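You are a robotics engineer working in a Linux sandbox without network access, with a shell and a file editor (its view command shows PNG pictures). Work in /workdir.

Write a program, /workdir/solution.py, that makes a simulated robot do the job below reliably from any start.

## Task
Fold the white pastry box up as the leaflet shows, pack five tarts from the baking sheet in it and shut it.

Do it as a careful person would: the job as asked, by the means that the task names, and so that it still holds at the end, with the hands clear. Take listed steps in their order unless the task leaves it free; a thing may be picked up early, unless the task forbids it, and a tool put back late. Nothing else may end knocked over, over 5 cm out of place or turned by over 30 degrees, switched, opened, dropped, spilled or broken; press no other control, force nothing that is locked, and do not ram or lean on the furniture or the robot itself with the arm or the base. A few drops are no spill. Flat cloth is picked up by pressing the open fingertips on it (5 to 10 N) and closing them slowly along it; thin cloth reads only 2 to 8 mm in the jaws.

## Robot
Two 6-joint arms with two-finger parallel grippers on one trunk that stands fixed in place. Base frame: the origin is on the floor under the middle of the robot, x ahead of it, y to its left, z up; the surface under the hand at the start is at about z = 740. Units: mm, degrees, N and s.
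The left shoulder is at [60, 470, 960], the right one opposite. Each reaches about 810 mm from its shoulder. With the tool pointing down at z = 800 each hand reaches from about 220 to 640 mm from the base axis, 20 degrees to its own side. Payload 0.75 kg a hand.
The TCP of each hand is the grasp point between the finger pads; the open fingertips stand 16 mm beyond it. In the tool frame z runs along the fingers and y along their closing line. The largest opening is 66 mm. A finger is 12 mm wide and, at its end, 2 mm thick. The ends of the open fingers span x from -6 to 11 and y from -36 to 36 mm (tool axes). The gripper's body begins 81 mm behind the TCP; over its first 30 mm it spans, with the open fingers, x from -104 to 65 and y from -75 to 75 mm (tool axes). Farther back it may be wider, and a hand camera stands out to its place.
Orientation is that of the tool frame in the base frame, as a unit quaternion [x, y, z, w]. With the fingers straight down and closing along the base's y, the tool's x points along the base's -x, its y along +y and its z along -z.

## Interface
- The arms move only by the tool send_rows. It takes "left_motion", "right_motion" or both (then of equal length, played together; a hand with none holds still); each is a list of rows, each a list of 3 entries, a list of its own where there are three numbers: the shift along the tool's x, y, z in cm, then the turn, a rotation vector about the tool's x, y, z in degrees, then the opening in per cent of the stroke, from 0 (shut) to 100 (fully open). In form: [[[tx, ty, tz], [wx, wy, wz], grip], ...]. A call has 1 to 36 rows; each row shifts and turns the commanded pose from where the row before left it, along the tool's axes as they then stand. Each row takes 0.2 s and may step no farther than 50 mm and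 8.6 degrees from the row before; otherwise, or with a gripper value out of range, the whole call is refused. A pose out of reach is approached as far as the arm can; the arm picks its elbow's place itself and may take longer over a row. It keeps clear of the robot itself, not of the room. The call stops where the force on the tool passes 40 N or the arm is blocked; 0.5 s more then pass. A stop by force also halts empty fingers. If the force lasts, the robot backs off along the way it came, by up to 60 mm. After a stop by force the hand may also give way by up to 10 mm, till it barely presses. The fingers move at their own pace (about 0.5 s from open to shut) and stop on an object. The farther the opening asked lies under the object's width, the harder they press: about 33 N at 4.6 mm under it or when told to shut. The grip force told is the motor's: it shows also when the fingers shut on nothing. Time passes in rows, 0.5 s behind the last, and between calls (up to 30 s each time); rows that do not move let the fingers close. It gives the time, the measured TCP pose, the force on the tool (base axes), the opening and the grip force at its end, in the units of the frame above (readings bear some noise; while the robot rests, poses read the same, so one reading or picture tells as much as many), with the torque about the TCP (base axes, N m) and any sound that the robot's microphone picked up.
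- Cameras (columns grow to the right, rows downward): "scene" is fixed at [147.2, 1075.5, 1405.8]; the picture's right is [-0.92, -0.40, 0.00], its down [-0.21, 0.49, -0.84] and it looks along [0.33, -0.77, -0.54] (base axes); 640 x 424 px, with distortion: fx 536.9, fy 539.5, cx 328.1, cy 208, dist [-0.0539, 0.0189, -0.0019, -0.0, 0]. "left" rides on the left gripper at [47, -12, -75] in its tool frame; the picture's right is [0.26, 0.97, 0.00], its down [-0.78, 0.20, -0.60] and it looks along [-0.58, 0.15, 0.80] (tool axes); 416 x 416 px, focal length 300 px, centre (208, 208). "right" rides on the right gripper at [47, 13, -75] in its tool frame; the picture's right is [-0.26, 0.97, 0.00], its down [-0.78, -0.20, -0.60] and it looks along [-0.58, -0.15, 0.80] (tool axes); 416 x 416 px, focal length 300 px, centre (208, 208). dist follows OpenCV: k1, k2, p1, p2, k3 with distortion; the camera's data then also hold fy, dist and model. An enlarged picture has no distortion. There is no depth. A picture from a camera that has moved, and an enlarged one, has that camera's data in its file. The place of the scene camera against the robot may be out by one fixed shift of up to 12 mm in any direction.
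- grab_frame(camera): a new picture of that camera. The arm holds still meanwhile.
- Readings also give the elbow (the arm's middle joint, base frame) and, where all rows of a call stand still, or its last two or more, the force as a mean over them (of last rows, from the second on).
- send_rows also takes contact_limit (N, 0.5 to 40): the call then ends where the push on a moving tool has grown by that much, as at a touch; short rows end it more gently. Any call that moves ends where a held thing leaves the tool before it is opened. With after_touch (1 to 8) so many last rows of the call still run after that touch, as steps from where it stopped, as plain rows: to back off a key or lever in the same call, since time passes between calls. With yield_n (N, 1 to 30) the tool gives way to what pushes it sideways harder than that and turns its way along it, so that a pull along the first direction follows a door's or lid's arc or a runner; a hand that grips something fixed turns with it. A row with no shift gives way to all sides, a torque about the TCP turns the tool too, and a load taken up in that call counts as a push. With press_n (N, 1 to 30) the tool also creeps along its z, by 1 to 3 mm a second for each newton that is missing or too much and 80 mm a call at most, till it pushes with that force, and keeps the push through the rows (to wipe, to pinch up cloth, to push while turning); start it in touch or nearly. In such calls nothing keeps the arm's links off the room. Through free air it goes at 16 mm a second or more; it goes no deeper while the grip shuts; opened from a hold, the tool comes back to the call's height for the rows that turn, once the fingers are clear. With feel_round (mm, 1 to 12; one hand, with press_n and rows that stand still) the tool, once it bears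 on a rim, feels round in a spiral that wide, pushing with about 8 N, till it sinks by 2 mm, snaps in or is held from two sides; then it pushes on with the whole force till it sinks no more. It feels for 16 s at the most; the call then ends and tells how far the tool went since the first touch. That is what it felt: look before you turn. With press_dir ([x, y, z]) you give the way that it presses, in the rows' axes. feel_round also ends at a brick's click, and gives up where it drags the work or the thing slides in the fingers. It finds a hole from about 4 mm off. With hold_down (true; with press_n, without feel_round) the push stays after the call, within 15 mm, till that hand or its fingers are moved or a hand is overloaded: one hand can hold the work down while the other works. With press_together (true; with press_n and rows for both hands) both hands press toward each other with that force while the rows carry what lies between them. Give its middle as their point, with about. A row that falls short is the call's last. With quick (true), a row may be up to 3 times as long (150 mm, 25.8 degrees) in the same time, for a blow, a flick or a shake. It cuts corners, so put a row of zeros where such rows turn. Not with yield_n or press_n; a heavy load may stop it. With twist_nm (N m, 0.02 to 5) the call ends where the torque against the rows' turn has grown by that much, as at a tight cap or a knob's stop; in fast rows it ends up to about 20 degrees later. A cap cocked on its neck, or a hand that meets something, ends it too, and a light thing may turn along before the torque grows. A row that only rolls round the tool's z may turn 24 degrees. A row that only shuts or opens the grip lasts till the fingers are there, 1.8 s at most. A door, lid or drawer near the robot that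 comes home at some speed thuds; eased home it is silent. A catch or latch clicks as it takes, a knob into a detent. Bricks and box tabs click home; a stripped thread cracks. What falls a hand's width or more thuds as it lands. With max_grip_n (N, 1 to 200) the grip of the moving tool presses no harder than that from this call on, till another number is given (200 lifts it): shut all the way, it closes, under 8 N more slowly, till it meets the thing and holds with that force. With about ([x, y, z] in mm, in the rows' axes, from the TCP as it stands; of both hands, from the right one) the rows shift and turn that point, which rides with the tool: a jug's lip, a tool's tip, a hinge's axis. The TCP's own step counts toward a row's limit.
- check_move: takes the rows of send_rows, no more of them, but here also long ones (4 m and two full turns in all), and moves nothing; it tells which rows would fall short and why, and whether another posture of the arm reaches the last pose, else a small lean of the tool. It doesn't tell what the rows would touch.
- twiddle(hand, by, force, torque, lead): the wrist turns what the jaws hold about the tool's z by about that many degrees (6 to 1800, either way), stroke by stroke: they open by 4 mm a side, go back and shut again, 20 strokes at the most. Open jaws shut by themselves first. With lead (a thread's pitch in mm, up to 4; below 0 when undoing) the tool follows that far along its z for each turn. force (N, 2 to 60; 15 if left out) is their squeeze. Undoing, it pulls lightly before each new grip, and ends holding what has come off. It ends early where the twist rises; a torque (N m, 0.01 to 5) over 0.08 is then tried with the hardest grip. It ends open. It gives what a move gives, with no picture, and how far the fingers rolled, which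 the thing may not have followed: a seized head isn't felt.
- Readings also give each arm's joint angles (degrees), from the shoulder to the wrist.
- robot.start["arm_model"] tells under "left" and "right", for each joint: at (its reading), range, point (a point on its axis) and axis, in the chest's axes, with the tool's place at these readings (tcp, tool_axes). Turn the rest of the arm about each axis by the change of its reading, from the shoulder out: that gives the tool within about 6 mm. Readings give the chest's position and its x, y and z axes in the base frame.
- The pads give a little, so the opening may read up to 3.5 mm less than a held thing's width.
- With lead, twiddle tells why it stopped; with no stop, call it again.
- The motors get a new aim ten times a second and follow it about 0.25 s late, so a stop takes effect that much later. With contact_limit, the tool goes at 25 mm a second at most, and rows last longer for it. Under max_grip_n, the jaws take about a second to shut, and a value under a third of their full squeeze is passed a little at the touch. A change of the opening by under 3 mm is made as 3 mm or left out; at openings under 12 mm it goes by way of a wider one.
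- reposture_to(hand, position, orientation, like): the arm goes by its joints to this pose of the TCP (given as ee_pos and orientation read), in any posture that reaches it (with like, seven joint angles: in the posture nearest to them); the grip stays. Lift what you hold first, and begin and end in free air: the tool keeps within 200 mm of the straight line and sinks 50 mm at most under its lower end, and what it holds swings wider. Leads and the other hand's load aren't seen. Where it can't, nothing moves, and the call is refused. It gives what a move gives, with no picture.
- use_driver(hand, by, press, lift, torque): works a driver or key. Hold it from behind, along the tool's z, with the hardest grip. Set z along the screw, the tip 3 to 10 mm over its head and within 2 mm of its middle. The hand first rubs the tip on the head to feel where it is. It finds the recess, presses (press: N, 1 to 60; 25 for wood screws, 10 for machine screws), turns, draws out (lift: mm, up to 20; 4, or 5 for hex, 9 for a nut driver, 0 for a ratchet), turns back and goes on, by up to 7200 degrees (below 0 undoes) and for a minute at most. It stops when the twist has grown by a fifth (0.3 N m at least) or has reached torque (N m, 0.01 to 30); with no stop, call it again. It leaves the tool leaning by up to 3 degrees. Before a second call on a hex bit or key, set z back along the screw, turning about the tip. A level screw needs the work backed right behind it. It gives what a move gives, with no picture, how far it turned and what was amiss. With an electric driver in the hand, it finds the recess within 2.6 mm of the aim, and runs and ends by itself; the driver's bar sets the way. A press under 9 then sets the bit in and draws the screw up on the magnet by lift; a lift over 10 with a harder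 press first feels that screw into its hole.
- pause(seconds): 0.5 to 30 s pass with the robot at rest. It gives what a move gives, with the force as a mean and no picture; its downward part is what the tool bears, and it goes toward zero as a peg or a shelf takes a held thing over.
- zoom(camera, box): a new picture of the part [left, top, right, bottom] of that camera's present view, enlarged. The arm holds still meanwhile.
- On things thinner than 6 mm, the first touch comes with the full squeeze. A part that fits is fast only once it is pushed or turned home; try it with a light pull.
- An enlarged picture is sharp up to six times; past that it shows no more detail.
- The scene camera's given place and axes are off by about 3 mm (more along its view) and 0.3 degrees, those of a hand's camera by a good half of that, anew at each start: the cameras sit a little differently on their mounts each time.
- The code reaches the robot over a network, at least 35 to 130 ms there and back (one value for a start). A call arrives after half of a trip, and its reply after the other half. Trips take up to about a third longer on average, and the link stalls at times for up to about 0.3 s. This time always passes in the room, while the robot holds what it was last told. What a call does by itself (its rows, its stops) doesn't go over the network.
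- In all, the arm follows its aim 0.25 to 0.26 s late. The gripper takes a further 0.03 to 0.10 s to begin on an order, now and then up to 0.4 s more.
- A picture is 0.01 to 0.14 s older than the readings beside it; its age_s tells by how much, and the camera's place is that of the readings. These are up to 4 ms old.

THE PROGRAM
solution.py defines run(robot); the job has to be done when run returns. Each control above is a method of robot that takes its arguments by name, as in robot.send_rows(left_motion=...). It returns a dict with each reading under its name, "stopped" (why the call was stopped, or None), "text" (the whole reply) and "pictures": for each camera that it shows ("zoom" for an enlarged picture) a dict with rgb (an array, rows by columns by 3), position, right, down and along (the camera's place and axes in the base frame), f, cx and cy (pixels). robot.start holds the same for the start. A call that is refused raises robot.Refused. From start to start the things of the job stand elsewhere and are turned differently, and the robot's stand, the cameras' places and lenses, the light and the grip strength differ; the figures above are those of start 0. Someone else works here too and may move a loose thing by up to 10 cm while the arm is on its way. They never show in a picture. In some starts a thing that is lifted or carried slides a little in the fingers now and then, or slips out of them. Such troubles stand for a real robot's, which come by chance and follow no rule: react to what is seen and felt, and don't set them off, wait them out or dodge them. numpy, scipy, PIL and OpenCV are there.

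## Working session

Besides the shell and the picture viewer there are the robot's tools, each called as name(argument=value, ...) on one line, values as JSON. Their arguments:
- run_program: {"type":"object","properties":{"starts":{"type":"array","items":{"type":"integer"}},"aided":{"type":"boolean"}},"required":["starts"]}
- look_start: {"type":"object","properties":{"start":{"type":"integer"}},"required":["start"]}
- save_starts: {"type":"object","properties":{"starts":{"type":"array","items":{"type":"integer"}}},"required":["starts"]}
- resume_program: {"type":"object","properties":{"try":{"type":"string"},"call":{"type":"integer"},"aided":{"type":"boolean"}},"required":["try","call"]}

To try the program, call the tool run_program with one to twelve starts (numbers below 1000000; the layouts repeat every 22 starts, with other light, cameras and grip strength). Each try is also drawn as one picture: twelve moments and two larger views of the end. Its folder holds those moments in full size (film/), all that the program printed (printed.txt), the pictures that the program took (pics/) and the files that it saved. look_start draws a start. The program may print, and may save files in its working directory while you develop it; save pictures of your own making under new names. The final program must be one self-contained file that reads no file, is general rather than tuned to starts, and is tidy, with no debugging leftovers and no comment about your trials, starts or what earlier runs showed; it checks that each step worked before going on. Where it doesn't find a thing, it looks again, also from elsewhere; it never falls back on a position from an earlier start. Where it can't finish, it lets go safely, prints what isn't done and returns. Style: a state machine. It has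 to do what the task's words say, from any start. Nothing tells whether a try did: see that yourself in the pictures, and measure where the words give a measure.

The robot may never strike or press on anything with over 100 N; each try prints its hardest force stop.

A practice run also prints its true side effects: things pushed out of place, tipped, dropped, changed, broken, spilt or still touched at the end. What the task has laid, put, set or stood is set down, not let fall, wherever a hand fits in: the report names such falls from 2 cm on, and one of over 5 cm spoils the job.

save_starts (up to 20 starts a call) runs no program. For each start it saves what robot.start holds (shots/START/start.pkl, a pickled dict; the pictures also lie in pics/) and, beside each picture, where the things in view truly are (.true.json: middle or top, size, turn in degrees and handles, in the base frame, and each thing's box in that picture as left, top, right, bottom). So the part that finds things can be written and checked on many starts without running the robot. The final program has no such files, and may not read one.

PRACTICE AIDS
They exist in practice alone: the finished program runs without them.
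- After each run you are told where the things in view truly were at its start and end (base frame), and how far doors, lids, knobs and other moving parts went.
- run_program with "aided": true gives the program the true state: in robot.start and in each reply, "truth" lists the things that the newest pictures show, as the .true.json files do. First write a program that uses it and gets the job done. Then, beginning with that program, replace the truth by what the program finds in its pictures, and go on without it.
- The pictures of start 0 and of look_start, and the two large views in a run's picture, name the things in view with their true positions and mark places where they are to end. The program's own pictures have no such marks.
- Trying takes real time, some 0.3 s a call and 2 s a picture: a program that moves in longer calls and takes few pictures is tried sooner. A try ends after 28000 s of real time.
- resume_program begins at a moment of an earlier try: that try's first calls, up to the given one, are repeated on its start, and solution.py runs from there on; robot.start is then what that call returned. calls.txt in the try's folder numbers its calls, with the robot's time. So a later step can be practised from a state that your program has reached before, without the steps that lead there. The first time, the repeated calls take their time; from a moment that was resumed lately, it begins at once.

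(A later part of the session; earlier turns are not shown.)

```bash
cd /workdir; cat src/a_geometry.py; cat dev/h.py; cat dev/b.sh dev/final.sh
```

```text
"""Fold the pastry box, pack five tarts in it and shut it.

Lengths are in mm and crease angles in degrees. The box frame lies in the middle of the floor panel:
u points to the lid, v to the left, w up.
"""
import itertools

import cv2
import numpy as np
from scipy.spatial.transform import Rotation

TABLE = 740.0
HANDS = ('left', 'right')
SIGN = {'left': 1, 'right': -1}
OTHER = {'left': 'right', 'right': 'left'}


# ---------------------------------------------------------------- geometry

def unit(degrees):
    return np.array([np.cos(np.radians(degrees)), np.sin(np.radians(degrees))])


def bearing(vector):
    return np.degrees(np.arctan2(vector[1], vector[0]))


def wrapped(degrees):
    return (degrees + 180) % 360 - 180


def rot(vector):
    return Rotation.from_rotvec(vector).as_matrix()


def rotvec(matrix):
    return Rotation.from_matrix(matrix).as_rotvec()


def rx(degrees):
    return rot([np.radians(degrees), 0, 0])


def ry(degrees):
    return rot([0, np.radians(degrees), 0])


def rz(degrees):
    return rot([0, 0, np.radians(degrees)])


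def pose(place=(0, 0, 0), turn=np.eye(3)):
    T = np.eye(4)
    T[:3, :3], T[:3, 3] = turn, place
    return T


def inv(T):
    return pose(-T[:3, :3].T @ T[:3, 3], T[:3, :3].T)


def apply(T, points):
    return np.asarray(points, float) @ T[:3, :3].T + T[:3, 3]


def from_twist(x):
    return pose(x[:3], rot(x[3:6]))


def to_twist(T):
    return np.r_[T[:3, 3], rotvec(T[:3, :3])]


def from_axes(place, x, y, z):
    return pose(place, Rotation.from_matrix(np.array([x, y, z], float).T).as_matrix())


def tool(yaw=0, lean=0, toward=0):
    """Fingers down and turned by yaw, then leaning so that they point toward the given bearing."""
    return rz(toward) @ ry(-lean) @ rz(yaw - toward) @ np.diag([-1.0, 1, -1])


def between(A, B, mm, degrees, least=1):
    """Even steps from pose A (left out) to pose B."""
    shift, turn = B[:3, 3] - A[:3, 3], rotvec(A[:3, :3].T @ B[:3, :3])
    n = int(np.ceil(max(1, least, np.linalg.norm(shift) / mm, np.degrees(np.linalg.norm(turn)) / degrees)))
    return [pose(A[:3, 3] + shift * k / n, A[:3, :3] @ rot(turn * k / n)) for k in range(1, n + 1)]


class Kinematics:
    """One arm's joints, as its motors read them."""
    JOINTS = [0, 1, 3, 4, 5, 6]

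    def __init__(self, model, chest):
        self.home = np.radians(model['at'])[self.JOINTS]
        self.limits = np.radians(model['range'])[self.JOINTS]
        self.points = np.array(model['point'])[self.JOINTS] + chest
        axes = np.array(model['axis'])[self.JOINTS]
        self.axes = axes / np.linalg.norm(axes, axis=1)[:, None]
        self.tcp = from_axes(np.array(model['tcp']) + chest, *model['tool_axes'])

    def chain(self, q):
        """The tool's pose, with each joint's place and axis."""
        T, points, axes = np.eye(4), [], []
        for point, axis, R in zip(self.points, self.axes, rot(self.axes * (q - self.home)[:, None])):
            points.append(apply(T, point))
            axes.append(T[:3, :3] @ axis)
            T = T @ pose(point - R @ point, R)
        return T @ self.tcp, np.array(points), np.array(axes)

    def forward(self, q):
        return self.chain(q)[0]

    def jacobian(self, q):
        T, points, axes = self.chain(q)
        return T, np.vstack([np.cross(axes, T[:3, 3] - points).T, axes.T])

    def inverse(self, goal, q):
        """The joint angles nearest to q that reach the goal, and by how much they miss it."""
        weight = np.array([1, 1, 1, 200, 200, 200.0])
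        for _ in range(30):
            T, J = self.jacobian(q)
            miss = np.r_[goal[:3, 3] - T[:3, 3], rotvec(goal[:3, :3] @ T[:3, :3].T)] * weight
            if np.linalg.norm(miss) < 0.03:
                break
            J = J * weight[:, None]
            step = np.linalg.solve(J.T @ J + 25 * np.eye(6), J.T @ miss)
            q = np.clip(q + step * min(1, 0.4 / np.abs(step).max()), *self.limits.T)
        return q, np.linalg.norm(miss)


# ---------------------------------------------------------------- the blank

def mirrored(outline):
    return [(u, -v) for u, v in outline[::-1]]


def whole(half):
    return half + mirrored(half)


HALF_CARD = 1.5
SIDE = [(71, 99), (71, 144), (-71, 144), (-71, 99)]
FRONT_EAR = [(-71, 102.3), (-71, 142.4), (-109.5, 142.4), (-129.3, 132.4), (-129.3, 102.3)]
BACK_EAR = [(71, 142.4), (71, 102.3), (123.5, 102.3), (123.5, 132.4), (103.5, 142.4)]
WING = [(250.2, 94.5), (236.4, 131.2), (166.7, 131.2), (152, 124), (140.5, 116.5), (132.4, 109), (127.5, 101),
        (125.7, 94.5)]
INNER = [(-126, 96.5), (-168.8, 93.7), (-168.8, 71.5), (-171.8, 70), (-171.8, 38.7), (-168.8, 37)]
SLOT = [(-69.5, 36.3), (-69.5, 72.8), (-65, 72.8), (-65, 36.3)]
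# name: the panel it hangs on, a point of its crease, the crease's axis, its outline in the flat blank
# (the floor's angle tips the whole box over its rear edge)
PANELS = {
    'floor': (None, (74, 0), (0, 1), whole([(74, 99), (-74, 99)])),
    'sideL': ('floor', (0, 99), (1, 0), SIDE),
    'sideR': ('floor', (0, -99), (-1, 0), mirrored(SIDE)),
    'earFL': ('sideL', (-71, 0), (0, 1), FRONT_EAR),
    'earFR': ('sideR', (-71, 0), (0, 1), mirrored(FRONT_EAR)),
    'earBL': ('sideL', (71, 0), (0, -1), BACK_EAR),
    'earBR': ('sideR', (71, 0), (0, -1), mirrored(BACK_EAR)),
    'front': ('floor', (-74, 0), (0, 1), whole([(-74, 100.5), (-119, 100.5)])),
    'top': ('front', (-119, 0), (0, 1), whole([(-119, 96.5), (-126, 96.5)])),
    'inner': ('top', (-126, 0), (0, 1), whole(INNER)),
    'back': ('floor', (74, 0), (0, -1), whole([(119.5, 99.2), (74, 99.2)])),
    'lid': ('back', (119.5, 0), (0, -1), whole([(257, 94.5), (119.5, 94.5)])),
    'flap': ('lid', (257, 0), (0, -1), whole([(294.2, 77.6), (257, 89)])),
    'wingL': ('lid', (0, 94.5), (1, 0), WING),
    'wingR': ('lid', (0, -94.5), (-1, 0), mirrored(WING)),
}
INDEX = {name: i for i, name in enumerate(PANELS)}
PARENT = [INDEX.get(panel[0], -1) for panel in PANELS.values()]
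PIVOTS = np.array([panel[1] + (0,) for panel in PANELS.values()], float)
AXES = np.array([panel[2] + (0,) for panel in PANELS.values()], float)
MASK_ORIGIN = (180, 150)


def blank_tables():
    """Which creases carry each panel, each panel's mask, and samples of all outlines.

    A sample holds its panel, its place, its tangent, its outward normal and the panel across a crease (or -1).
    """
    carried = np.zeros((len(PANELS), len(PANELS)), bool)
    masks = np.zeros((len(PANELS), 300, 480), np.uint8)
    for i, panel in enumerate(PANELS.values()):
        cv2.fillPoly(masks[i], [np.int32((np.array(panel[3]) + MASK_ORIGIN) * 16)], 1, shift=4)
        carried[i] = carried[PARENT[i]]
        carried[i, i] = True
    samples = []
    for i, panel in enumerate(PANELS.values()):
        joined = [j for j in range(len(PANELS)) if PARENT[j] == i or PARENT[i] == j]
        for loop in [panel[3]] + ([] if i else [SLOT, mirrored(SLOT)]):
            for a, b in zip(np.array(loop, float), np.roll(loop, -1, 0)):
                length = np.linalg.norm(b - a)
                tangent, count = (b - a) / length, int(length / 4)
                outward = np.array([tangent[1], -tangent[0]])
                for k in range(count):
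                    place = a + (b - a) * (k + 0.5) / count
                    col, row = np.round(place + 1.2 * outward + MASK_ORIGIN).astype(int)
                    across = [j for j in joined if masks[j, row, col]] + [-1]
                    samples.append([i, *place, *tangent, *outward, across[0]])
    return carried, masks, np.array(samples)


CARRIED, MASKS, SAMPLES = blank_tables()


def panel_frames(angles):
    """Each panel's move from the flat blank to its folded place, in the box frame."""
    frames = []
    for parent, pivot, turn in zip(PARENT, PIVOTS, rot(AXES * np.radians(angles)[:, None])):
        frames.append((frames[parent] if frames else np.eye(4)) @ pose(pivot - turn @ pivot, turn))
    return np.array(frames)


def hidden(frames, eye, points, owners):
    """Which points some panel other than their own hides from the eye."""
    result, distance = np.zeros(len(points), bool), np.linalg.norm(eye - points, axis=1)
    for i, frame in enumerate(frames):
        local, e = apply(inv(frame), points), apply(inv(frame), eye)
        for w in (-1.2, 1.2):
            t = (w - local[:, 2]) / (e[2] - local[:, 2] + 1e-9)
            hit = local[:, :2] + t[:, None] * (e[:2] - local[:, :2]) + MASK_ORIGIN
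            near = (t * distance > 2) & (t < 1) & (owners != i) & (hit > 0).all(1) & (hit < (479, 299)).all(1)
            col, row = np.round(hit[near]).astype(int).T
            result[near] |= MASKS[i, row, col] > 0
    return result


def visible_edges(angles, eye):
    """Outline samples that the eye sees: panel, place, tangent, outward normal, and whether the edge is cut."""
    frames = panel_frames(angles)
    panel, across = SAMPLES[:, 0].astype(int), SAMPLES[:, 7].astype(int)
    height = np.einsum('ki,ki->k', frames[:, :3, 2], eye - frames[:, :3, 3])
    face = np.sign(height)
    crease, bend = across >= 0, angles[np.maximum(panel, across)]
    shared = crease & (face[panel] == face[across])
    inset = shared * face[panel] * HALF_CARD * np.tan(np.radians(np.clip(bend, -90, 90)) / 2)
    flat = np.c_[SAMPLES[:, 1:3] - SAMPLES[:, 5:7] * inset[:, None], face[panel] * HALF_CARD]
    R = frames[panel, :3, :3]
    points = np.einsum('nij,nj->ni', R, flat) + frames[panel, :3, 3]
    keep = ~crease | ((np.abs(bend) > 35) & (~shared | (panel > across)))
    keep &= np.abs(height[panel]) > 0.1 * np.linalg.norm(eye - points, axis=1)
    keep[keep] = ~hidden(frames, eye, points[keep], panel[keep])
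    tangent = np.einsum('nij,nj->ni', R[:, :, :2], SAMPLES[:, 3:5])
    outward = np.einsum('nij,nj->ni', R[:, :, :2], SAMPLES[:, 5:7])
    return panel[keep], points[keep], tangent[keep], outward[keep], ~crease[keep]


# ---- dev harness
import pickle, time, os, glob, traceback
np.set_printoptions(precision=1,suppress=True,linewidth=220)
def log(*a):
    with open('log.txt','a') as f: print(*a,file=f)
class Counted:
    def __init__(s,r): s.r=r; s.n=0; s.start=r.start; s.Refused=r.Refused; s.truth=[]; s.known={}; G[0]=s
    def __getattr__(s,k):
        def f(**kw):
            out=getattr(s.r,k)(**kw); s.n+=1
            if out.get('pictures') and 'truth' in out:
                s.truth=out['truth']; s.known.update({t['name']:t for t in s.truth})
            snd=[l for l in out.get('text','').split('\n') if not l.startswith(('left_','right_','clock','chest','taken','stops so far')) and 'allow a turn' not in l]
            if snd and k not in('zoom','grab_frame'): log('   >>',s.n,str(snd)[:230])
            return out
        return f
TN={'sideL':'left side','sideR':'right side','earFL':'left front ear','earFR':'right front ear','earBL':'left back ear','earBR':'right back ear','front':'front wall','top':'wall top','inner':'inner wall','back':'back wall','lid':'lid','flap':'lid flap','wingL':'left lid wing','wingR':'right lid wing'}
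def tang(g,n): return g.robot.known.get('white pastry box '+TN[n],{}).get('now',0)
def tbox(g):
    t=g.robot.known.get('white pastry box'); return f"[{t['centre'][0]:.0f},{t['centre'][1]:.0f},{t['yaw']+90:.0f}"+(f",tilt{t['tilt']}]" if t['tilt'] else ']') if t else '[?]'
def tstr(g,names=TN): return tbox(g)+' '+' '.join(f'{n}={tang(g,n):.0f}' for n in names if abs(tang(g,n))>1.5)
def bstr(g):
    b=g.belief
    return f"box{b.x[b.BOX][[0,1,5]].round()}{tbox(g)} "+' '.join(f'{n}={tang(g,n):.0f}'+(f'(seen {b.angle(n):.0f}{"" if b.sure(n) else "?"})' if abs(b.angle(n)-tang(g,n))>3 or not b.sure(n) else '') for n in TN if max(abs(b.angle(n)),abs(tang(g,n)))>2.5)
_survey=Belief.survey; NPIC=[0]; G=[None]
def overlay(b,shots,h=480):
    ims=[]
    for v,q in shots:
        k=h/v.size[1]; im=cv2.resize((255*(v.rgb/255)**.8).astype(np.uint8),None,fx=k,fy=k,interpolation=cv2.INTER_AREA); _,p,t,o,c=v.edges(b._seen_box(v,q,b.x),b.angles)
        for px in v.pixels(p): cv2.circle(im,tuple(int(a) for a in (px+.5)*k),1,(255,0,0),-1)
        ims.append(im[:h])
    return np.hstack(ims)[...,::-1]
def survey(s,shots):
    NPIC[0]+=1
    if len(shots)>1: pickle.dump(dict(x=s.x.copy(),P=s.P.copy(),mounts=s.mounts,kin={h:k.__dict__ for h,k in s.arms.items()},known=G[0].known,shots=[(v.camera,dict(rgb=v.rgb,position=v.told[:3,3],right=v.told[:3,0],down=v.told[:3,1],along=v.told[:3,2],f=v.focal[0],fy=v.focal[1],cx=v.centre[0]+.5,cy=v.centre[1]+.5),q) for v,q in shots]),open(f'survey{NPIC[0]:03d}.pkl','wb'))
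    n=_survey(s,shots); cv2.imwrite(f'fit{NPIC[0]:03d}.jpg',overlay(s,shots))
    log(f'   survey {NPIC[0]}: {n} of {len(shots)} fit')
    return n
Belief.survey=survey
def mark(g,name):
    b=g.belief; r=g.robot
    pickle.dump(dict(clock=g.reply['clock'],n=r.n,known=r.known,x=b.x,P=b.P,mounts=b.mounts,kin={h:k.__dict__ for h,k in b.arms.items()},arms={h:{k:v for k,v in a.__dict__.items() if k!='kinematics'} for h,a in g.arms.items()},extra={k:v for k,v in g.__dict__.items() if k not in('robot','belief','arms','reply','scene')}),open(f'mark_{name}.pkl','wb'))
    log(f'MARK {name} call {r.n} t={g.reply["clock"]:.0f}',bstr(g))
def restore(robot,run,name,cls=None):
    d=pickle.load(open(glob.glob(f'/workdir/runs/{run}*/mark_{name}.pkl')[0],'rb')); cls=cls or Job
    g=cls.__new__(cls); g.robot=Counted(robot); g.robot.n=d['n']; g.robot.known=d.get('known',{}); g.reply=robot.start; g.heard=''; b=g.belief=Belief.__new__(Belief)
    b.x,b.P,b.mounts,b.arms=d['x'],d['P'],d['mounts'],{}; g.arms={}
    for h in HANDS:
        k=b.arms[h]=Kinematics.__new__(Kinematics); k.__dict__=d['kin'][h]; g.arms[h]=Arm(k); g.arms[h].__dict__.update(d['arms'][h])
    g.__dict__.update(d['extra']); g.scene=View('scene',g.robot.grab_frame(camera='scene')['pictures']['scene'])
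    return g
def which(robot,runs,name):
    """the mark among these runs whose hands stand where this resumed try begins"""
    best=(1e9,None)
    for f in sum([glob.glob(f'/workdir/runs/{r}*/mark_{name}.pkl') for r in runs.split()],[]):
        d=pickle.load(open(f,'rb')); best=min(best,(sum(np.abs(np.degrees(d['arms'][h]['q'])-np.array(robot.start[h+'_joint angles'])[Kinematics.JOINTS]).sum() for h in HANDS),f.split('/')[-2]))
    log('from',best[1],name,round(best[0],1)); return best[1]
def shot(g,tag,pt=(0,0,30),w=170):
    v=g.close_up(apply(g.box,pt),w)[0]
    im=(255*(v.rgb/255)**.7).astype(np.uint8); NPIC[0]+=1; cv2.putText(im,f'{NPIC[0]} {tag}',(5,20),0,.6,(255,255,0),2)
    cv2.imwrite(f'snap{NPIC[0]:03d}.jpg',im[...,::-1])
LAST={}; SHOT=[True]
def probe(g,tag,**k):
    if SHOT[0]: shot(g,tag,**k)
    g.robot.grab_frame(camera='scene')
    Bi=inv(g.box); o=[]
    for h in HANDS:
        a=g.arms[h]
        if g.at(h)[2,3]<860 or np.abs(a.wrench).max()>0: o.append(f"{h[0]}:lag{apply(Bi@g.bound_for(h),(2,0,16))-apply(Bi@g.at(h),(2,0,16))} F{np.array(g.reply[h+'_wrist_force']).round()} g{a.gap:.0f}")
    ch=[n for n in TN if abs(tang(g,n)-LAST.get(n,0))>2.5]; LAST.update({n:tang(g,n) for n in ch})
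    log(f'  {NPIC[0]}',tag,tbox(g),*[f'{n}={tang(g,n):.0f}' for n in ch],*o)
Hands.probe=probe
def step(g,name,f,*a,look=(),**k):
    try: f(*a,**k)
    except Trouble as e: log('TROUBLE',e); g.probe('trouble')
    g.inspect(*look); mark(g,name)
def guarded(f):
    def run(robot):
        try: f(robot)
        except Exception: log(traceback.format_exc()[-700:])
    return run
def keep(g,hand,name):
    v,q=g.view(hand); pickle.dump(dict(pic=dict(rgb=v.rgb,position=v.told[:3,3],right=v.told[:3,0],down=v.told[:3,1],along=v.told[:3,2],f=v.focal[0],cx=208,cy=208),camera=g.belief.camera_pose(v,q),truth=g.robot.truth,gap=g.arms[hand].gap,hand=hand),open(f'keep_{name}.pkl','wb'))
_read=Rig.read
def read(g,reply):
    _read(g,reply)
    with open('tele.pkl','ab') as f:
        for h,a in g.arms.items(): pickle.dump(dict(n=G[0].n,h=h,q=a.q,goal=a.goal,aim=a.kinematics.inverse(a.aim,a.q)[0],w=a.wrench,F=np.r_[reply[h+'_wrist_force'],reply[h+'_ft_torque']],J=a.kinematics.jacobian(a.q)[1],stopped=reply['stopped']),f)
Rig.read=read

_enter=Job.enter; STOP=[None]
class Halt(Exception): pass
def others(g):
    t=g.robot.known.get('baking sheet'); return f"sheet{t['centre'][:2]},{t['yaw']}" if t else ''
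def enter(g,state):
    if state==STOP[0]: raise Halt()
    if G[0].n!=LAST.get('n'): mark(g,str(G[0].n))
    LAST['n']=G[0].n; log('STATE',state,G[0].n,others(g) if state in('clear','place','pack','put_back') else '')
    return _enter(g,state)
Job.enter=enter
import builtins
def print(*a,**k):
    if 'file' in k: builtins.print(*a,**k)
    else: log('PRINT',*a)
def ttarts(g):
    t=g.robot.known['white pastry box']; B=inv(pose(t['centre'],rz(t['yaw']+90)))
    return [(*apply(B,x['centre']).round().astype(int).tolist(),)+((x['tilt'],) if x.get('tilt') else ()) for x in g.robot.truth if x['name']=='tart' and np.linalg.norm(apply(B,x['centre']))<120]
_shut=Job.shut_lid
def shut_lid(g): log('TARTS',LAST.get('tarts')); _shut(g)
Job.shut_lid=shut_lid
_ld=Packer.look_down
def look_down(g,*a):
    s=_ld(g,*a); NPIC[0]+=1; cv2.imwrite(f'snap{NPIC[0]:03d}.jpg',s[0].rgb[...,::-1])
    if 'white pastry box' in g.robot.known: LAST['tarts']=ttarts(g)
    log(f'  {NPIC[0]} look_down',np.round(a[0]),LAST.get('tarts') or ''); return s
Packer.look_down=look_down
@guarded
def run(robot):
    if robot.start['clock']<1: g=Job(Counted(robot))
    else:
        best=(1e9,)
        for f in sorted(glob.glob('/workdir/runs/*/mark_[0-9]*.pkl'))[-2500:]:
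            d=pickle.load(open(f,'rb'))
            best=min(best,(abs(d.get('clock',0)-robot.start['clock'])*.01+sum(np.abs(np.degrees(d['arms'][h]['q'])-np.array(robot.start[h+'_joint angles'])[Kinematics.JOINTS]).sum() for h in HANDS),f))
        log('from',best); g=restore(robot,best[1].split('/')[-2],best[1].split('mark_')[1][:-4]); HOOK[0](g)
    try: g.run(); log('END',g.reply['clock'],bstr(g),others(g))
    except Halt: mark(g,str(G[0].n)); log('HALT')
HOOK=[lambda g:None]
#!/bin/bash
cd /workdir; cat src/[a-f]_* dev/h.py $(for f in "$@"; do echo dev/$f.py; done) > solution.py; python -m py_compile solution.py
#!/bin/bash
cd /workdir; cat src/[a-f]_* | grep -v '^\s*self\.probe(' > solution.py; python -m py_compile solution.py; grep -n probe solution.py; wc -l solution.py
```

```bash
cd /workdir; cat src/b_vision.py
```

```text
# ---------------------------------------------------------------- pictures

TART_TOP, TART_RADIUS, SHEET = TABLE + 22, 27.0, np.array([85.0, 125.0])
FINGER_HULL = [(x, y, 18) for x in (-6, 10) for y in (31, 38)] + [(x, y, -45) for x in (-40, 26) for y in (31, 64)]

# the creases, in the order and the groups in which their angles are searched for
CHAINS = [(name,) for name in list(PANELS)[1:10]] + [('back', 'lid'), ('flap',), ('wingL',), ('wingR',)]
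TABLE_TINT = np.array([-0.26, 0, -0.25])
# weights of red, green and blue by which card in shade is still lighter than the green table
CARD_LIGHT = np.float32([1.5, -1, 0.5])


def balanced(rgb):
    """The picture without its colour cast, which shows in the green table top."""
    tint = np.log(cv2.resize(rgb, None, fx=0.25, fy=0.25, interpolation=cv2.INTER_AREA).reshape(-1, 3) + 8.0)
    tint -= tint[:, 1:2]
    table = tint[np.abs(tint - TABLE_TINT).max(1) < 0.15]
    return rgb if len(table) < 300 else np.float32(rgb * np.exp(TABLE_TINT - np.median(table, 0)))


def sample(image, pixels):
    pixels = pixels.astype(np.float32)
    return cv2.remap(image, pixels[..., 0], pixels[..., 1], cv2.INTER_LINEAR, borderMode=cv2.BORDER_REPLICATE)


class View:
    """A picture, with the measures that tell how well a model's edges lie on it."""

    def __init__(self, camera, picture, mount=None):
        self.camera, self.rgb, self.mount = camera, picture['rgb'], mount
        self.told = from_axes(picture['position'], picture['right'], picture['down'], picture['along'])
        self.focal = np.array([picture['f'], picture.get('fy', picture['f'])])
        self.centre = np.array([picture['cx'], picture['cy']]) - 0.5
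        self.size = np.array(self.rgb.shape[1::-1])
        if 'dist' in picture:
            K = np.array([[self.focal[0], 0, self.centre[0]], [0, self.focal[1], self.centre[1]], [0, 0, 1]])
            self.rgb = cv2.undistort(self.rgb, K, np.array(picture['dist'], float))
        self.rgb = balanced(self.rgb)
        self.light = cv2.GaussianBlur(np.maximum(self.rgb @ CARD_LIGHT, 0) + 12, (0, 0), 0.7)
        self.slopes = {}
        soft = cv2.GaussianBlur(self.rgb.astype(np.float32), (0, 0), 1.2) + 8
        self.green = np.float32(np.log(soft[..., 1] ** 2 / (soft[..., 0] * soft[..., 2])) > 0.33)
        dark = np.uint8((soft.max(2) < 0.36 * np.percentile(soft[..., 0], 97)) & (self.green == 0))
        self.dark = np.float32(cv2.dilate(cv2.erode(dark, np.ones((7, 7))), np.ones((13, 13))))

    def slope(self, blur):
        """The direction in which the picture turns lighter, at this blur; short where it hardly does."""
        if blur not in self.slopes:
            smooth = cv2.GaussianBlur(np.log(self.light), (0, 0), blur)
            slope = np.dstack([cv2.Sobel(smooth, cv2.CV_32F, 1, 0), cv2.Sobel(smooth, cv2.CV_32F, 0, 1)]) / 8
            slope /= np.maximum(np.linalg.norm(slope, axis=2, keepdims=True), 0.06 / blur)
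            slope[[0, -1]] = slope[:, [0, -1]] = 0
            self.slopes[blur] = slope
        return self.slopes[blur]

    def pixels(self, points):
        return points[..., :2] / np.maximum(points[..., 2:], 1) * self.focal + self.centre

    def inside(self, points, margin=3):
        pixels = self.pixels(points)
        return (points[..., 2] > 25) & (pixels > margin).all(-1) & (pixels < self.size - 1 - margin).all(-1)

    def normals(self, points, tangent, outward):
        pixels = self.pixels(points)
        along, out = self.pixels(points + tangent) - pixels, self.pixels(points + outward) - pixels
        normal = along[..., ::-1] * (1, -1) / (np.linalg.norm(along, axis=-1, keepdims=True) + 1e-9)
        return normal * np.sign((normal * out).sum(-1, keepdims=True))

    def edges(self, box, angles, skip=()):
        """The model's edge samples in the picture, for the box's pose in the camera's frame.

        Panels that hang on the creases in skip are left out, and so is what the dark hands hide.
        """
        panel, points, tangent, outward, cut = visible_edges(angles, inv(box)[:3, 3])
        points, tangent, outward = apply(box, points), tangent @ box[:3, :3].T, outward @ box[:3, :3].T
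        keep = self.inside(points) & ~CARRIED[panel][:, list(skip)].any(1)
        keep[keep] = sample(self.dark, self.pixels(points[None, keep]))[0] < 0.5 if keep.any() else False
        return panel[keep], points[keep], tangent[keep], outward[keep], cut[keep]

    def support(self, points, tangent, outward, blur=2):
        """From 0 to 1 for each sample: how plainly the picture turns darker outward there."""
        fall = -(sample(self.slope(blur), self.pixels(points)) * self.normals(points, tangent, outward)).sum(-1)
        return np.clip(fall, 0, 1) ** 4

    def evidence(self, box, angles, crease, skip):
        """How much the picture speaks for the panels on this crease: edges for them, bare table against."""
        panel, points, tangent, outward, cut = self.edges(box, angles, skip)
        own = cut & CARRIED[panel, crease]
        if not own.any():
            return 0.0
        bare = sample(self.green, self.pixels((points - 5 * outward)[None, own]))
        return (self.support(points[None, own], tangent[None, own], outward[None, own]) - 0.2 - bare).sum()

    def best_move(self, box, angles, moves, skip, blur=2):
        """The one of these moves (in the camera's frame) that lays the cut edges best on the picture."""
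        _, points, tangent, outward, cut = self.edges(box, angles, skip)
        pick = np.nonzero(cut)[0][::max(1, cut.sum() // 150)]
        if not len(pick):
            return np.eye(4)
        R = moves[:, :3, :3].transpose(0, 2, 1)
        score = self.support(points[pick] @ R + moves[:, None, :3, 3], tangent[pick] @ R, outward[pick] @ R, blur)
        return moves[score.sum(1).argmax()]

    def offsets(self, pixels, normal, cut, reach):
        """How far along each normal the picture's edge lies, and how much that counts."""
        steps = np.arange(-reach - 1, reach + 1.01, 0.5)
        line = pixels[:, None] + steps[:, None] * normal[:, None]
        profile = sum(sample(self.light, line + k * normal[:, None, ::-1] * (1, -1)) for k in (-1.5, 0, 1.5))
        fall = (profile[:, :-2] - profile[:, 2:]) / profile.max(1, keepdims=True)
        fall, steps = np.where(cut[:, None], fall, np.abs(fall)), steps[2:-2]
        before, here, after = fall[:, :-2], fall[:, 1:-1], fall[:, 2:]
        merit = ((here >= before) & (here > after)) * np.minimum(here, 0.12) * np.exp(-0.7 * (steps / reach) ** 2)
        best = np.arange(len(pixels)), merit.argmax(1)
        a, b, c = before[best], here[best], after[best]
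        offset = steps[best[1]] + np.clip(0.25 * (a - c) / np.minimum(a - 2 * b + c, -1e-6), -0.5, 0.5)
        return offset, np.clip((b - 0.015) / 0.06, 0, 1) * (merit[best] > 0) * np.where(cut, 1, 0.3)

    def fit(self, box, prior_box, prior_angles, prior_information, skip):
        """Pull the model's edges onto the picture's. Gives pose, angles, their information and the matches."""
        angles = prior_angles
        for reach in (9, 6, 6, 4, 3, 3, 2.5):
            panel, points, tangent, outward, cut = self.edges(box, angles, skip)
            if len(panel) < 10:
                return None
            normal = self.normals(points, tangent, outward)
            offset, weight = self.offsets(self.pixels(points), normal, cut, reach)
            pull = normal * self.focal / points[:, 2:]
            pull = np.c_[pull, -(pull * points[:, :2]).sum(1) / points[:, 2]]
            frames = box @ panel_frames(angles)
            axes = np.einsum('kij,kj->ki', frames[:, :3, :3], AXES)
            pivots = np.einsum('kij,kj->ki', frames[:, :3, :3], PIVOTS) + frames[:, :3, 3]
            swing = np.einsum('ni,nki->nk', pull, np.cross(axes, points[:, None] - pivots)) * CARRIED[panel]
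            J = np.c_[pull, np.cross(points, pull), np.radians(swing)]
            strayed = np.r_[to_twist(box @ inv(prior_box)), angles - prior_angles]
            step = np.zeros(J.shape[1])
            for k in (2, 4, 6, 8):
                trust = J.T * weight / (1 + ((offset - J @ step) / max(0.6, reach / k)) ** 2) ** 2
                step = np.linalg.solve(trust @ J + prior_information, trust @ offset - prior_information @ strayed)
            box, angles = from_twist(step) @ box, angles + step[6:]
        matched = (np.abs(offset - J @ step) < 1.2) & (weight > 0.2)
        return Fit(box, angles, trust @ J, panel, self.pixels(points), matched)

    def from_above(self, camera, height, low, high, cell):
        """The picture laid on a level plane (rows along y, columns along x), and where it has data."""
        x, y = np.meshgrid(np.arange(low[0], high[0], cell), np.arange(low[1], high[1], cell))
        points = apply(inv(camera), np.dstack([x, y, np.full(x.shape, height)]))
        return sample(self.rgb, self.pixels(points)).astype(np.float32), self.inside(points)


class Fit:
    def __init__(self, box, angles, information, panel, pixels, matched):
        self.box, self.angles, self.information = box, angles, information
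        self.panel, self.pixels, self.matched = panel, pixels, matched

    def count(self, name):
        return int(self.matched[self.panel == INDEX[name]].sum())


def find_blank(view, camera):
    """The flat blank's x, y and heading anywhere in the arms' reach, with the share of its outline that shows."""
    low, high, cell, radius = np.array([-150, -650]), np.array([1050, 950]), 4.0, 80
    top, seen = view.from_above(camera, TABLE + 2 * HALF_CARD, low, high, cell)
    top = cv2.GaussianBlur(top, (0, 0), 0.8) + 8
    greenness = np.log(top[..., 1] ** 2 / (top[..., 0] * top[..., 2]))
    green = (seen & (greenness > 0.3)).astype(np.float32)
    pale = (seen & (greenness < 0.3) & (top[..., 0] > 1.3 * np.median(top[..., 0][green > 0]))).astype(np.float32)
    rows, cols = np.indices(seen.shape)
    shape, in_reach = MASKS.max(0), np.hypot(low[0] + cell * cols - 250, low[1] + cell * rows - 100) < 370
    best = (-np.inf,)
    for heading in range(-180, 180, 3):
        A = rz(heading)[:2, :2] / cell
        body = cv2.warpAffine(shape, np.c_[A, radius - A @ MASK_ORIGIN], (2 * radius + 1,) * 2)
        near = np.ones((7, 7), np.uint8)
        inner, outer = np.float32(body - cv2.erode(body, near)), np.float32(cv2.dilate(body, near) - body)
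        score = cv2.filter2D(pale - green, -1, inner - outer + 0.15 * body, borderType=cv2.BORDER_CONSTANT)
        score *= in_reach / (inner + outer + 0.15 * body).sum()
        row, col = np.unravel_index(score.argmax(), score.shape)
        best = max(best, (float(score[row, col]), low[0] + col * cell, low[1] + row * cell, heading))
    return best[1:], best[0]


def table_map(view, camera, height, middle, reach, cell):
    """The picture round a place, laid flat: its corner, where the open fingers leave it free, and its colours."""
    low = np.asarray(middle[:2]) - reach
    top, seen = view.from_above(camera, height, low, low + 2 * reach, cell)
    top[~seen] = 0
    if view.camera in HANDS:
        for side in (1, -1):
            finger = [(x, side * y, z) for x, y, z in FINGER_HULL]
            points = apply(camera, apply(inv(view.mount), finger))
            rays = points - camera[:3, 3]
            shadow = camera[:2, 3] + rays[:, :2] * (height - camera[2, 3]) / np.minimum(rays[:, 2:], -1)
            hull = cv2.convexHull(np.int32((shadow - low) / cell))
            seen &= cv2.fillConvexPoly(np.ones(seen.shape, np.uint8), hull, 0) > 0
    red, green, blue = np.log(cv2.GaussianBlur(top, (0, 0), 0.8) + 8).transpose(2, 0, 1)
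    return low, seen, red - green, 2 * green - red - blue, red


def find_tarts(view, camera, middle, reach=330):
    """The middles of the tarts that show for the most part, at the height of their rims."""
    def share(mask, area):
        return cv2.filter2D(np.float32(mask), -1, np.float32(area) / area.sum())
    low, seen, redness, _, _ = table_map(view, camera, TART_TOP - 2, middle, reach, 1.0)
    pastry, distance = redness > 0.13, np.hypot(*np.mgrid[-33:34, -33:34])
    disc, ring = distance < 24, (distance > 27) & (distance < 33)
    bare = share(seen & ~pastry, disc)
    score = share(pastry, disc) + share(redness > 0.36, disc) - 0.5 * share(pastry, ring) - 2 * bare
    score[bare > 0.1] = 0
    found = []
    while score.max() > 0.85:
        row, col = np.unravel_index(score.argmax(), score.shape)
        found.append(low + (col, row))
        cv2.circle(score, (int(col), int(row)), 42, 0, -1)
    return found


def pastry_near(view, camera, place):
    """Whether anything like a tart shows where one would lie at this place."""
    _, _, redness, _, _ = table_map(view, camera, TART_TOP - 2, place, 15, 1.0)
    return (redness > 0.25).mean() > 0.15


def sheet_map(view, camera, middle, reach, cell):
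    """1 where the baking sheet may lie, -1 on bare table and on card, 0 where the picture does not tell."""
    low, seen, redness, greenness, light = table_map(view, camera, TABLE + 5, middle, reach, cell)
    table = seen & (greenness > 0.25) & (redness < 0)
    card = (light > np.median(light[table] if table.any() else light) + 0.75) & (redness < 0.13)
    return low, np.float32(seen * np.where(table | card, -1, 1))


def find_sheet(view, camera, middle, reach=400):
    """The baking sheet's pose, with the share of its outline that shows."""
    def search(cell, middle, reach, headings):
        low, kind = sheet_map(view, camera, middle, reach, cell)
        half = int(165 / cell)
        best, grid = (-np.inf,), cell * np.mgrid[-half:half + 1, -half:half + 1]
        for heading in headings:
            beyond = (np.abs(np.dstack(grid[::-1]) @ rz(heading)[:2, :2]) - SHEET).max(2)
            band = np.float32(np.clip(-beyond / cell, -1, 1) * (np.abs(beyond) < 3 * cell))
            score = cv2.filter2D(kind, -1, band / np.abs(band).sum(), borderType=cv2.BORDER_CONSTANT)
            row, col = np.unravel_index(score.argmax(), score.shape)
            best = max(best, (float(score[row, col]), *(low + (col * cell, row * cell)), heading))
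        return best
    _, x, y, heading = search(4.0, middle, reach, range(0, 180, 3))
    share, x, y, heading = search(1.5, (x, y), 190, heading + np.arange(-3, 3.1, 0.5))
    return pose((x, y, TABLE), rz(heading)), share


def rim_shows(view, camera, rim):
    """Whether the sheet's rim is at this frame, whose y axis points out of the sheet."""
    low, kind = sheet_map(view, camera, rim[:2, 3], 60, 1.0)
    lines = apply(rim, [[(x, y, 0) for x in range(-25, 26, 5)] for y in (-6, 10)])
    inside, outside = sample(kind, lines[..., :2] - low).mean(1)
    return inside - outside > 0.8


# ---------------------------------------------------------------- what is known

class Belief:
    """A Kalman filter over the errors of arms and cameras, the box's pose and its creases' angles."""
    OFFSETS = {'left': slice(0, 6), 'right': slice(15, 21)}
    BASE = {'left': slice(6, 9), 'right': slice(21, 24)}
    MOUNT = {'left': slice(9, 15), 'right': slice(24, 30), 'scene': slice(30, 36)}
    BOX, ANGLES = slice(36, 42), slice(42, 42 + len(PANELS))
    VIEW_NOISE = np.r_[[0.3] * 3, np.radians([0.07] * 3), 0.01, [0.3] * (len(PANELS) - 1)]

    def __init__(self, start):
        chest = np.array(start['chest position'])
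        self.arms = {hand: Kinematics(start['arm_model'][hand], chest) for hand in HANDS}
        self.mounts = {hand: inv(self.arms[hand].tcp) @ View(hand, start['pictures'][hand]).told for hand in HANDS}
        arm = np.r_[np.radians([1, 1, 1, 2, 3, 3]), [4] * 3, [1.7] * 3, np.radians([0.2] * 3)]
        spread = np.r_[arm, arm, [8] * 3, np.radians([0.35] * 3), 1, 1, 0.05, 0.01, 0.01, 1, [0.01] * len(PANELS)]
        self.x, self.P = np.zeros(len(spread)), np.diag(spread ** 2)
        self.x[self.BOX][2] = TABLE + HALF_CARD

    def tool_pose(self, hand, q, x=None):
        x = self.x if x is None else x
        return pose(x[self.BASE[hand]]) @ self.arms[hand].forward(q + x[self.OFFSETS[hand]])

    def joints_for(self, hand, goal, near):
        offsets = self.x[self.OFFSETS[hand]]
        q, miss = self.arms[hand].inverse(pose(-self.x[self.BASE[hand]]) @ goal, near + offsets)
        return q - offsets, miss

    def camera_pose(self, view, q, x=None):
        x = self.x if x is None else x
        mounted = view.told if q is None else self.tool_pose(view.camera, q, x) @ self.mounts[view.camera]
        return mounted @ from_twist(x[self.MOUNT[view.camera]])

    def box_pose(self, x=None):
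        b = (self.x if x is None else x)[self.BOX]
        return pose(b[:3], rz(b[5]) @ ry(b[4]) @ rx(b[3]))

    @property
    def angles(self):
        return self.x[self.ANGLES]

    def angle(self, name):
        return self.angles[INDEX[name]]

    def _reset(self, i, value, spread):
        self.x[i], self.P[i], self.P[:, i] = value, 0, 0
        self.P[i, i] = spread ** 2

    def expect_box(self, x, y, heading, mm, degrees):
        for k, value, spread in ((0, x, mm), (1, y, mm), (5, heading, degrees)):
            self._reset(self.BOX.start + k, value, spread)

    def doubt_box(self, mm, degrees):
        for k, spread in ((0, mm), (1, mm), (5, degrees)):
            self.P[self.BOX.start + k, self.BOX.start + k] += spread ** 2

    def expect_angle(self, name, value, spread):
        self._reset(self.ANGLES.start + INDEX[name], value, spread)

    @property
    def on_back(self):
        """With its back wall folded up, the empty box can rest on that wall as well as on its floor."""
        return self.angle('floor') > 20

    def expect_rest(self, on_back):
        self.expect_angle('floor', *((self.angle('back'), 3.5) if on_back else (0, 0.01)))
        if on_back:
            self.expect_angle('back', self.angle('back'), 3.5)

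    def _seen_box(self, view, q, x):
        return inv(self.camera_pose(view, q, x)) @ self.box_pose(x)

    def _sensitivity(self, view, q, x):
        back = inv(self._seen_box(view, q, x))
        H = np.zeros((6 + len(PANELS), len(x)))
        H[6:, self.ANGLES] = np.eye(len(PANELS))
        for i, nudge in enumerate(np.eye(len(x))[:self.ANGLES.start] * 1e-5):
            H[:6, i] = to_twist(self._seen_box(view, q, x + nudge) @ back) / 1e-5
        return H

    def _search_turn(self, view, box, span, skip):
        steps = np.arange(-span, span + 0.01, 0.7)
        turns = rot(np.radians([(a, b, c) for a in steps for b in steps for c in steps[::3]]))
        wrist = np.array([0, 0, -60.0])
        moves = np.array([pose(wrist - R @ wrist, R) for R in turns])
        return view.best_move(box, self.angles, moves, skip) @ box

    def _search_place(self, view, box, mm, degrees, skip):
        steps = np.linspace(-1, 1, 19)
        while True:
            cell = max(mm, 2 * degrees) / 9
            moves = np.array([pose(turn=rz(turn)) for turn in degrees * steps])[:, None].repeat(len(steps) ** 2, 1)
            moves[:, :, :2, 3] = mm * np.dstack(np.meshgrid(steps, steps)).reshape(-1, 2)
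            blur = max(2, round(0.6 * cell * view.focal[0] / np.linalg.norm(box[:3, 3])))
            box = view.best_move(box, self.angles, box @ moves.reshape(-1, 4, 4) @ inv(box), skip, blur) @ box
            if cell < 3:
                return box
            mm, degrees = 2.5 * cell, 1.2 * cell

    def _doubtful(self):
        return np.nonzero(np.diag(self.P)[self.ANGLES] > 4 ** 2)[0]

    def _search_angles(self, shots, boxes, creases):
        """The angles of a chain of creases that all pictures together speak for most, with that evidence."""
        last = np.arange(-50 if 'ear' in list(PANELS)[creases[0]] else -5, 126, 2.4)
        values = np.array(list(itertools.product(*[np.arange(-2, 96, 6.4)] * (len(creases) - 1), last)))
        values = values[values.sum(1) < 186]
        trials = np.tile(self.angles, (len(values), 1))
        trials[:, creases] = values
        unlikely = np.minimum(((trials - self.angles) ** 2 / (2 * np.diag(self.P)[self.ANGLES])).sum(1),
                              6 * len(creases) ** 2)
        skip = [j for j in self._doubtful() if j not in creases]
        scores = [sum(view.evidence(box, angles, creases[0], skip) for (view, _), box in zip(shots, boxes))
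                  for angles in trials] - unlikely
        return values[scores.argmax()], scores.max()

    def measure(self, view, q):
        """Fit the box to a picture, leaving out the panels that are in doubt. Gives None if it does not fit."""
        prior, H = self._seen_box(view, q, self.x), self._sensitivity(view, q, self.x)
        S = H @ self.P @ H.T + np.diag(self.VIEW_NOISE ** 2)
        spread, skip = np.sqrt(np.diag(self.P))[self.BOX], self._doubtful()
        tilt = np.degrees(np.sqrt(np.diag(H[3:6, :36] @ self.P[:36, :36] @ H[3:6, :36].T))).max()
        guesses = [prior]
        if tilt > 1.2:
            guesses = [self._search_turn(view, prior, 8.4, skip)]
        elif spread[:2].max() > 3.5:
            searched = self._search_place(view, prior, 2 * spread[:2].max(), 2 * spread[5], skip)
            guesses += [prior @ pose((5, 0, 0)), searched]
        fits = [view.fit(box, prior, self.angles.copy(), np.linalg.inv(S), skip) for box in guesses]
        return max((fit for fit in fits if fit and fit.matched.sum() >= max(30, 0.4 * len(fit.matched))),
                   key=lambda fit: fit.matched.sum(), default=None)

    def survey(self, shots):
        """Learn from pictures of one moment: first the box's place, then the creases in doubt.

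        Gives the number of pictures that fit. A crease that none of them shows stays in doubt.
        """
        def learn():
            fitting = 0
            for view, q in shots:
                fit = self.measure(view, q)
                if fit:
                    self.absorb(view, q, fit)
                    fitting += 1
            return fitting
        fitting = learn()
        if fitting and len(self._doubtful()):
            boxes = [self._seen_box(view, q, self.x) for view, q in shots]
            for chain in CHAINS:
                creases = [INDEX[name] for name in chain if not self.sure(name)]
                values, evidence = self._search_angles(shots, boxes, creases) if creases else ((), 0)
                for i, value in zip(creases, values if evidence > 4 else ()):
                    self._reset(self.ANGLES.start + i, value, 3)
            fitting = max(fitting, learn())
        return fitting

    def search(self, shots):
        """Survey the box, widening the search till most of the pictures fit. Tells whether they do."""
        x, P = self.x.copy(), self.P.copy()
        rests = [self.on_back, not self.on_back][:2 if 25 < self.angle('back') < 60 else 1]
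        for (mm, degrees), on_back in itertools.product(((6, 3), (16, 8), (58, 18)), rests):
            self.doubt_box(mm, degrees)
            self.expect_rest(on_back)
            if self.survey(shots) >= max(2, len(shots) / 2):
                return True
            self.x, self.P = x.copy(), P.copy()
        return False

    def sure(self, name):
        return INDEX[name] not in self._doubtful()

    def absorb(self, view, q, fit):
        """Take a fit into the filter."""
        x = self.x
        for _ in range(2):
            H = self._sensitivity(view, q, x)
            S = H @ self.P @ H.T + np.diag(self.VIEW_NOISE ** 2)
            gain = self.P @ H.T @ np.linalg.inv(S)
            surprise = np.r_[to_twist(fit.box @ inv(self._seen_box(view, q, x))), fit.angles - x[self.ANGLES]]
            x = self.x + gain @ (surprise + H @ (x - self.x))
        P = self.P - gain @ (S - np.linalg.inv(np.linalg.inv(S) + fit.information)) @ gain.T
        self.x, self.P = x, (P + P.T) / 2
```

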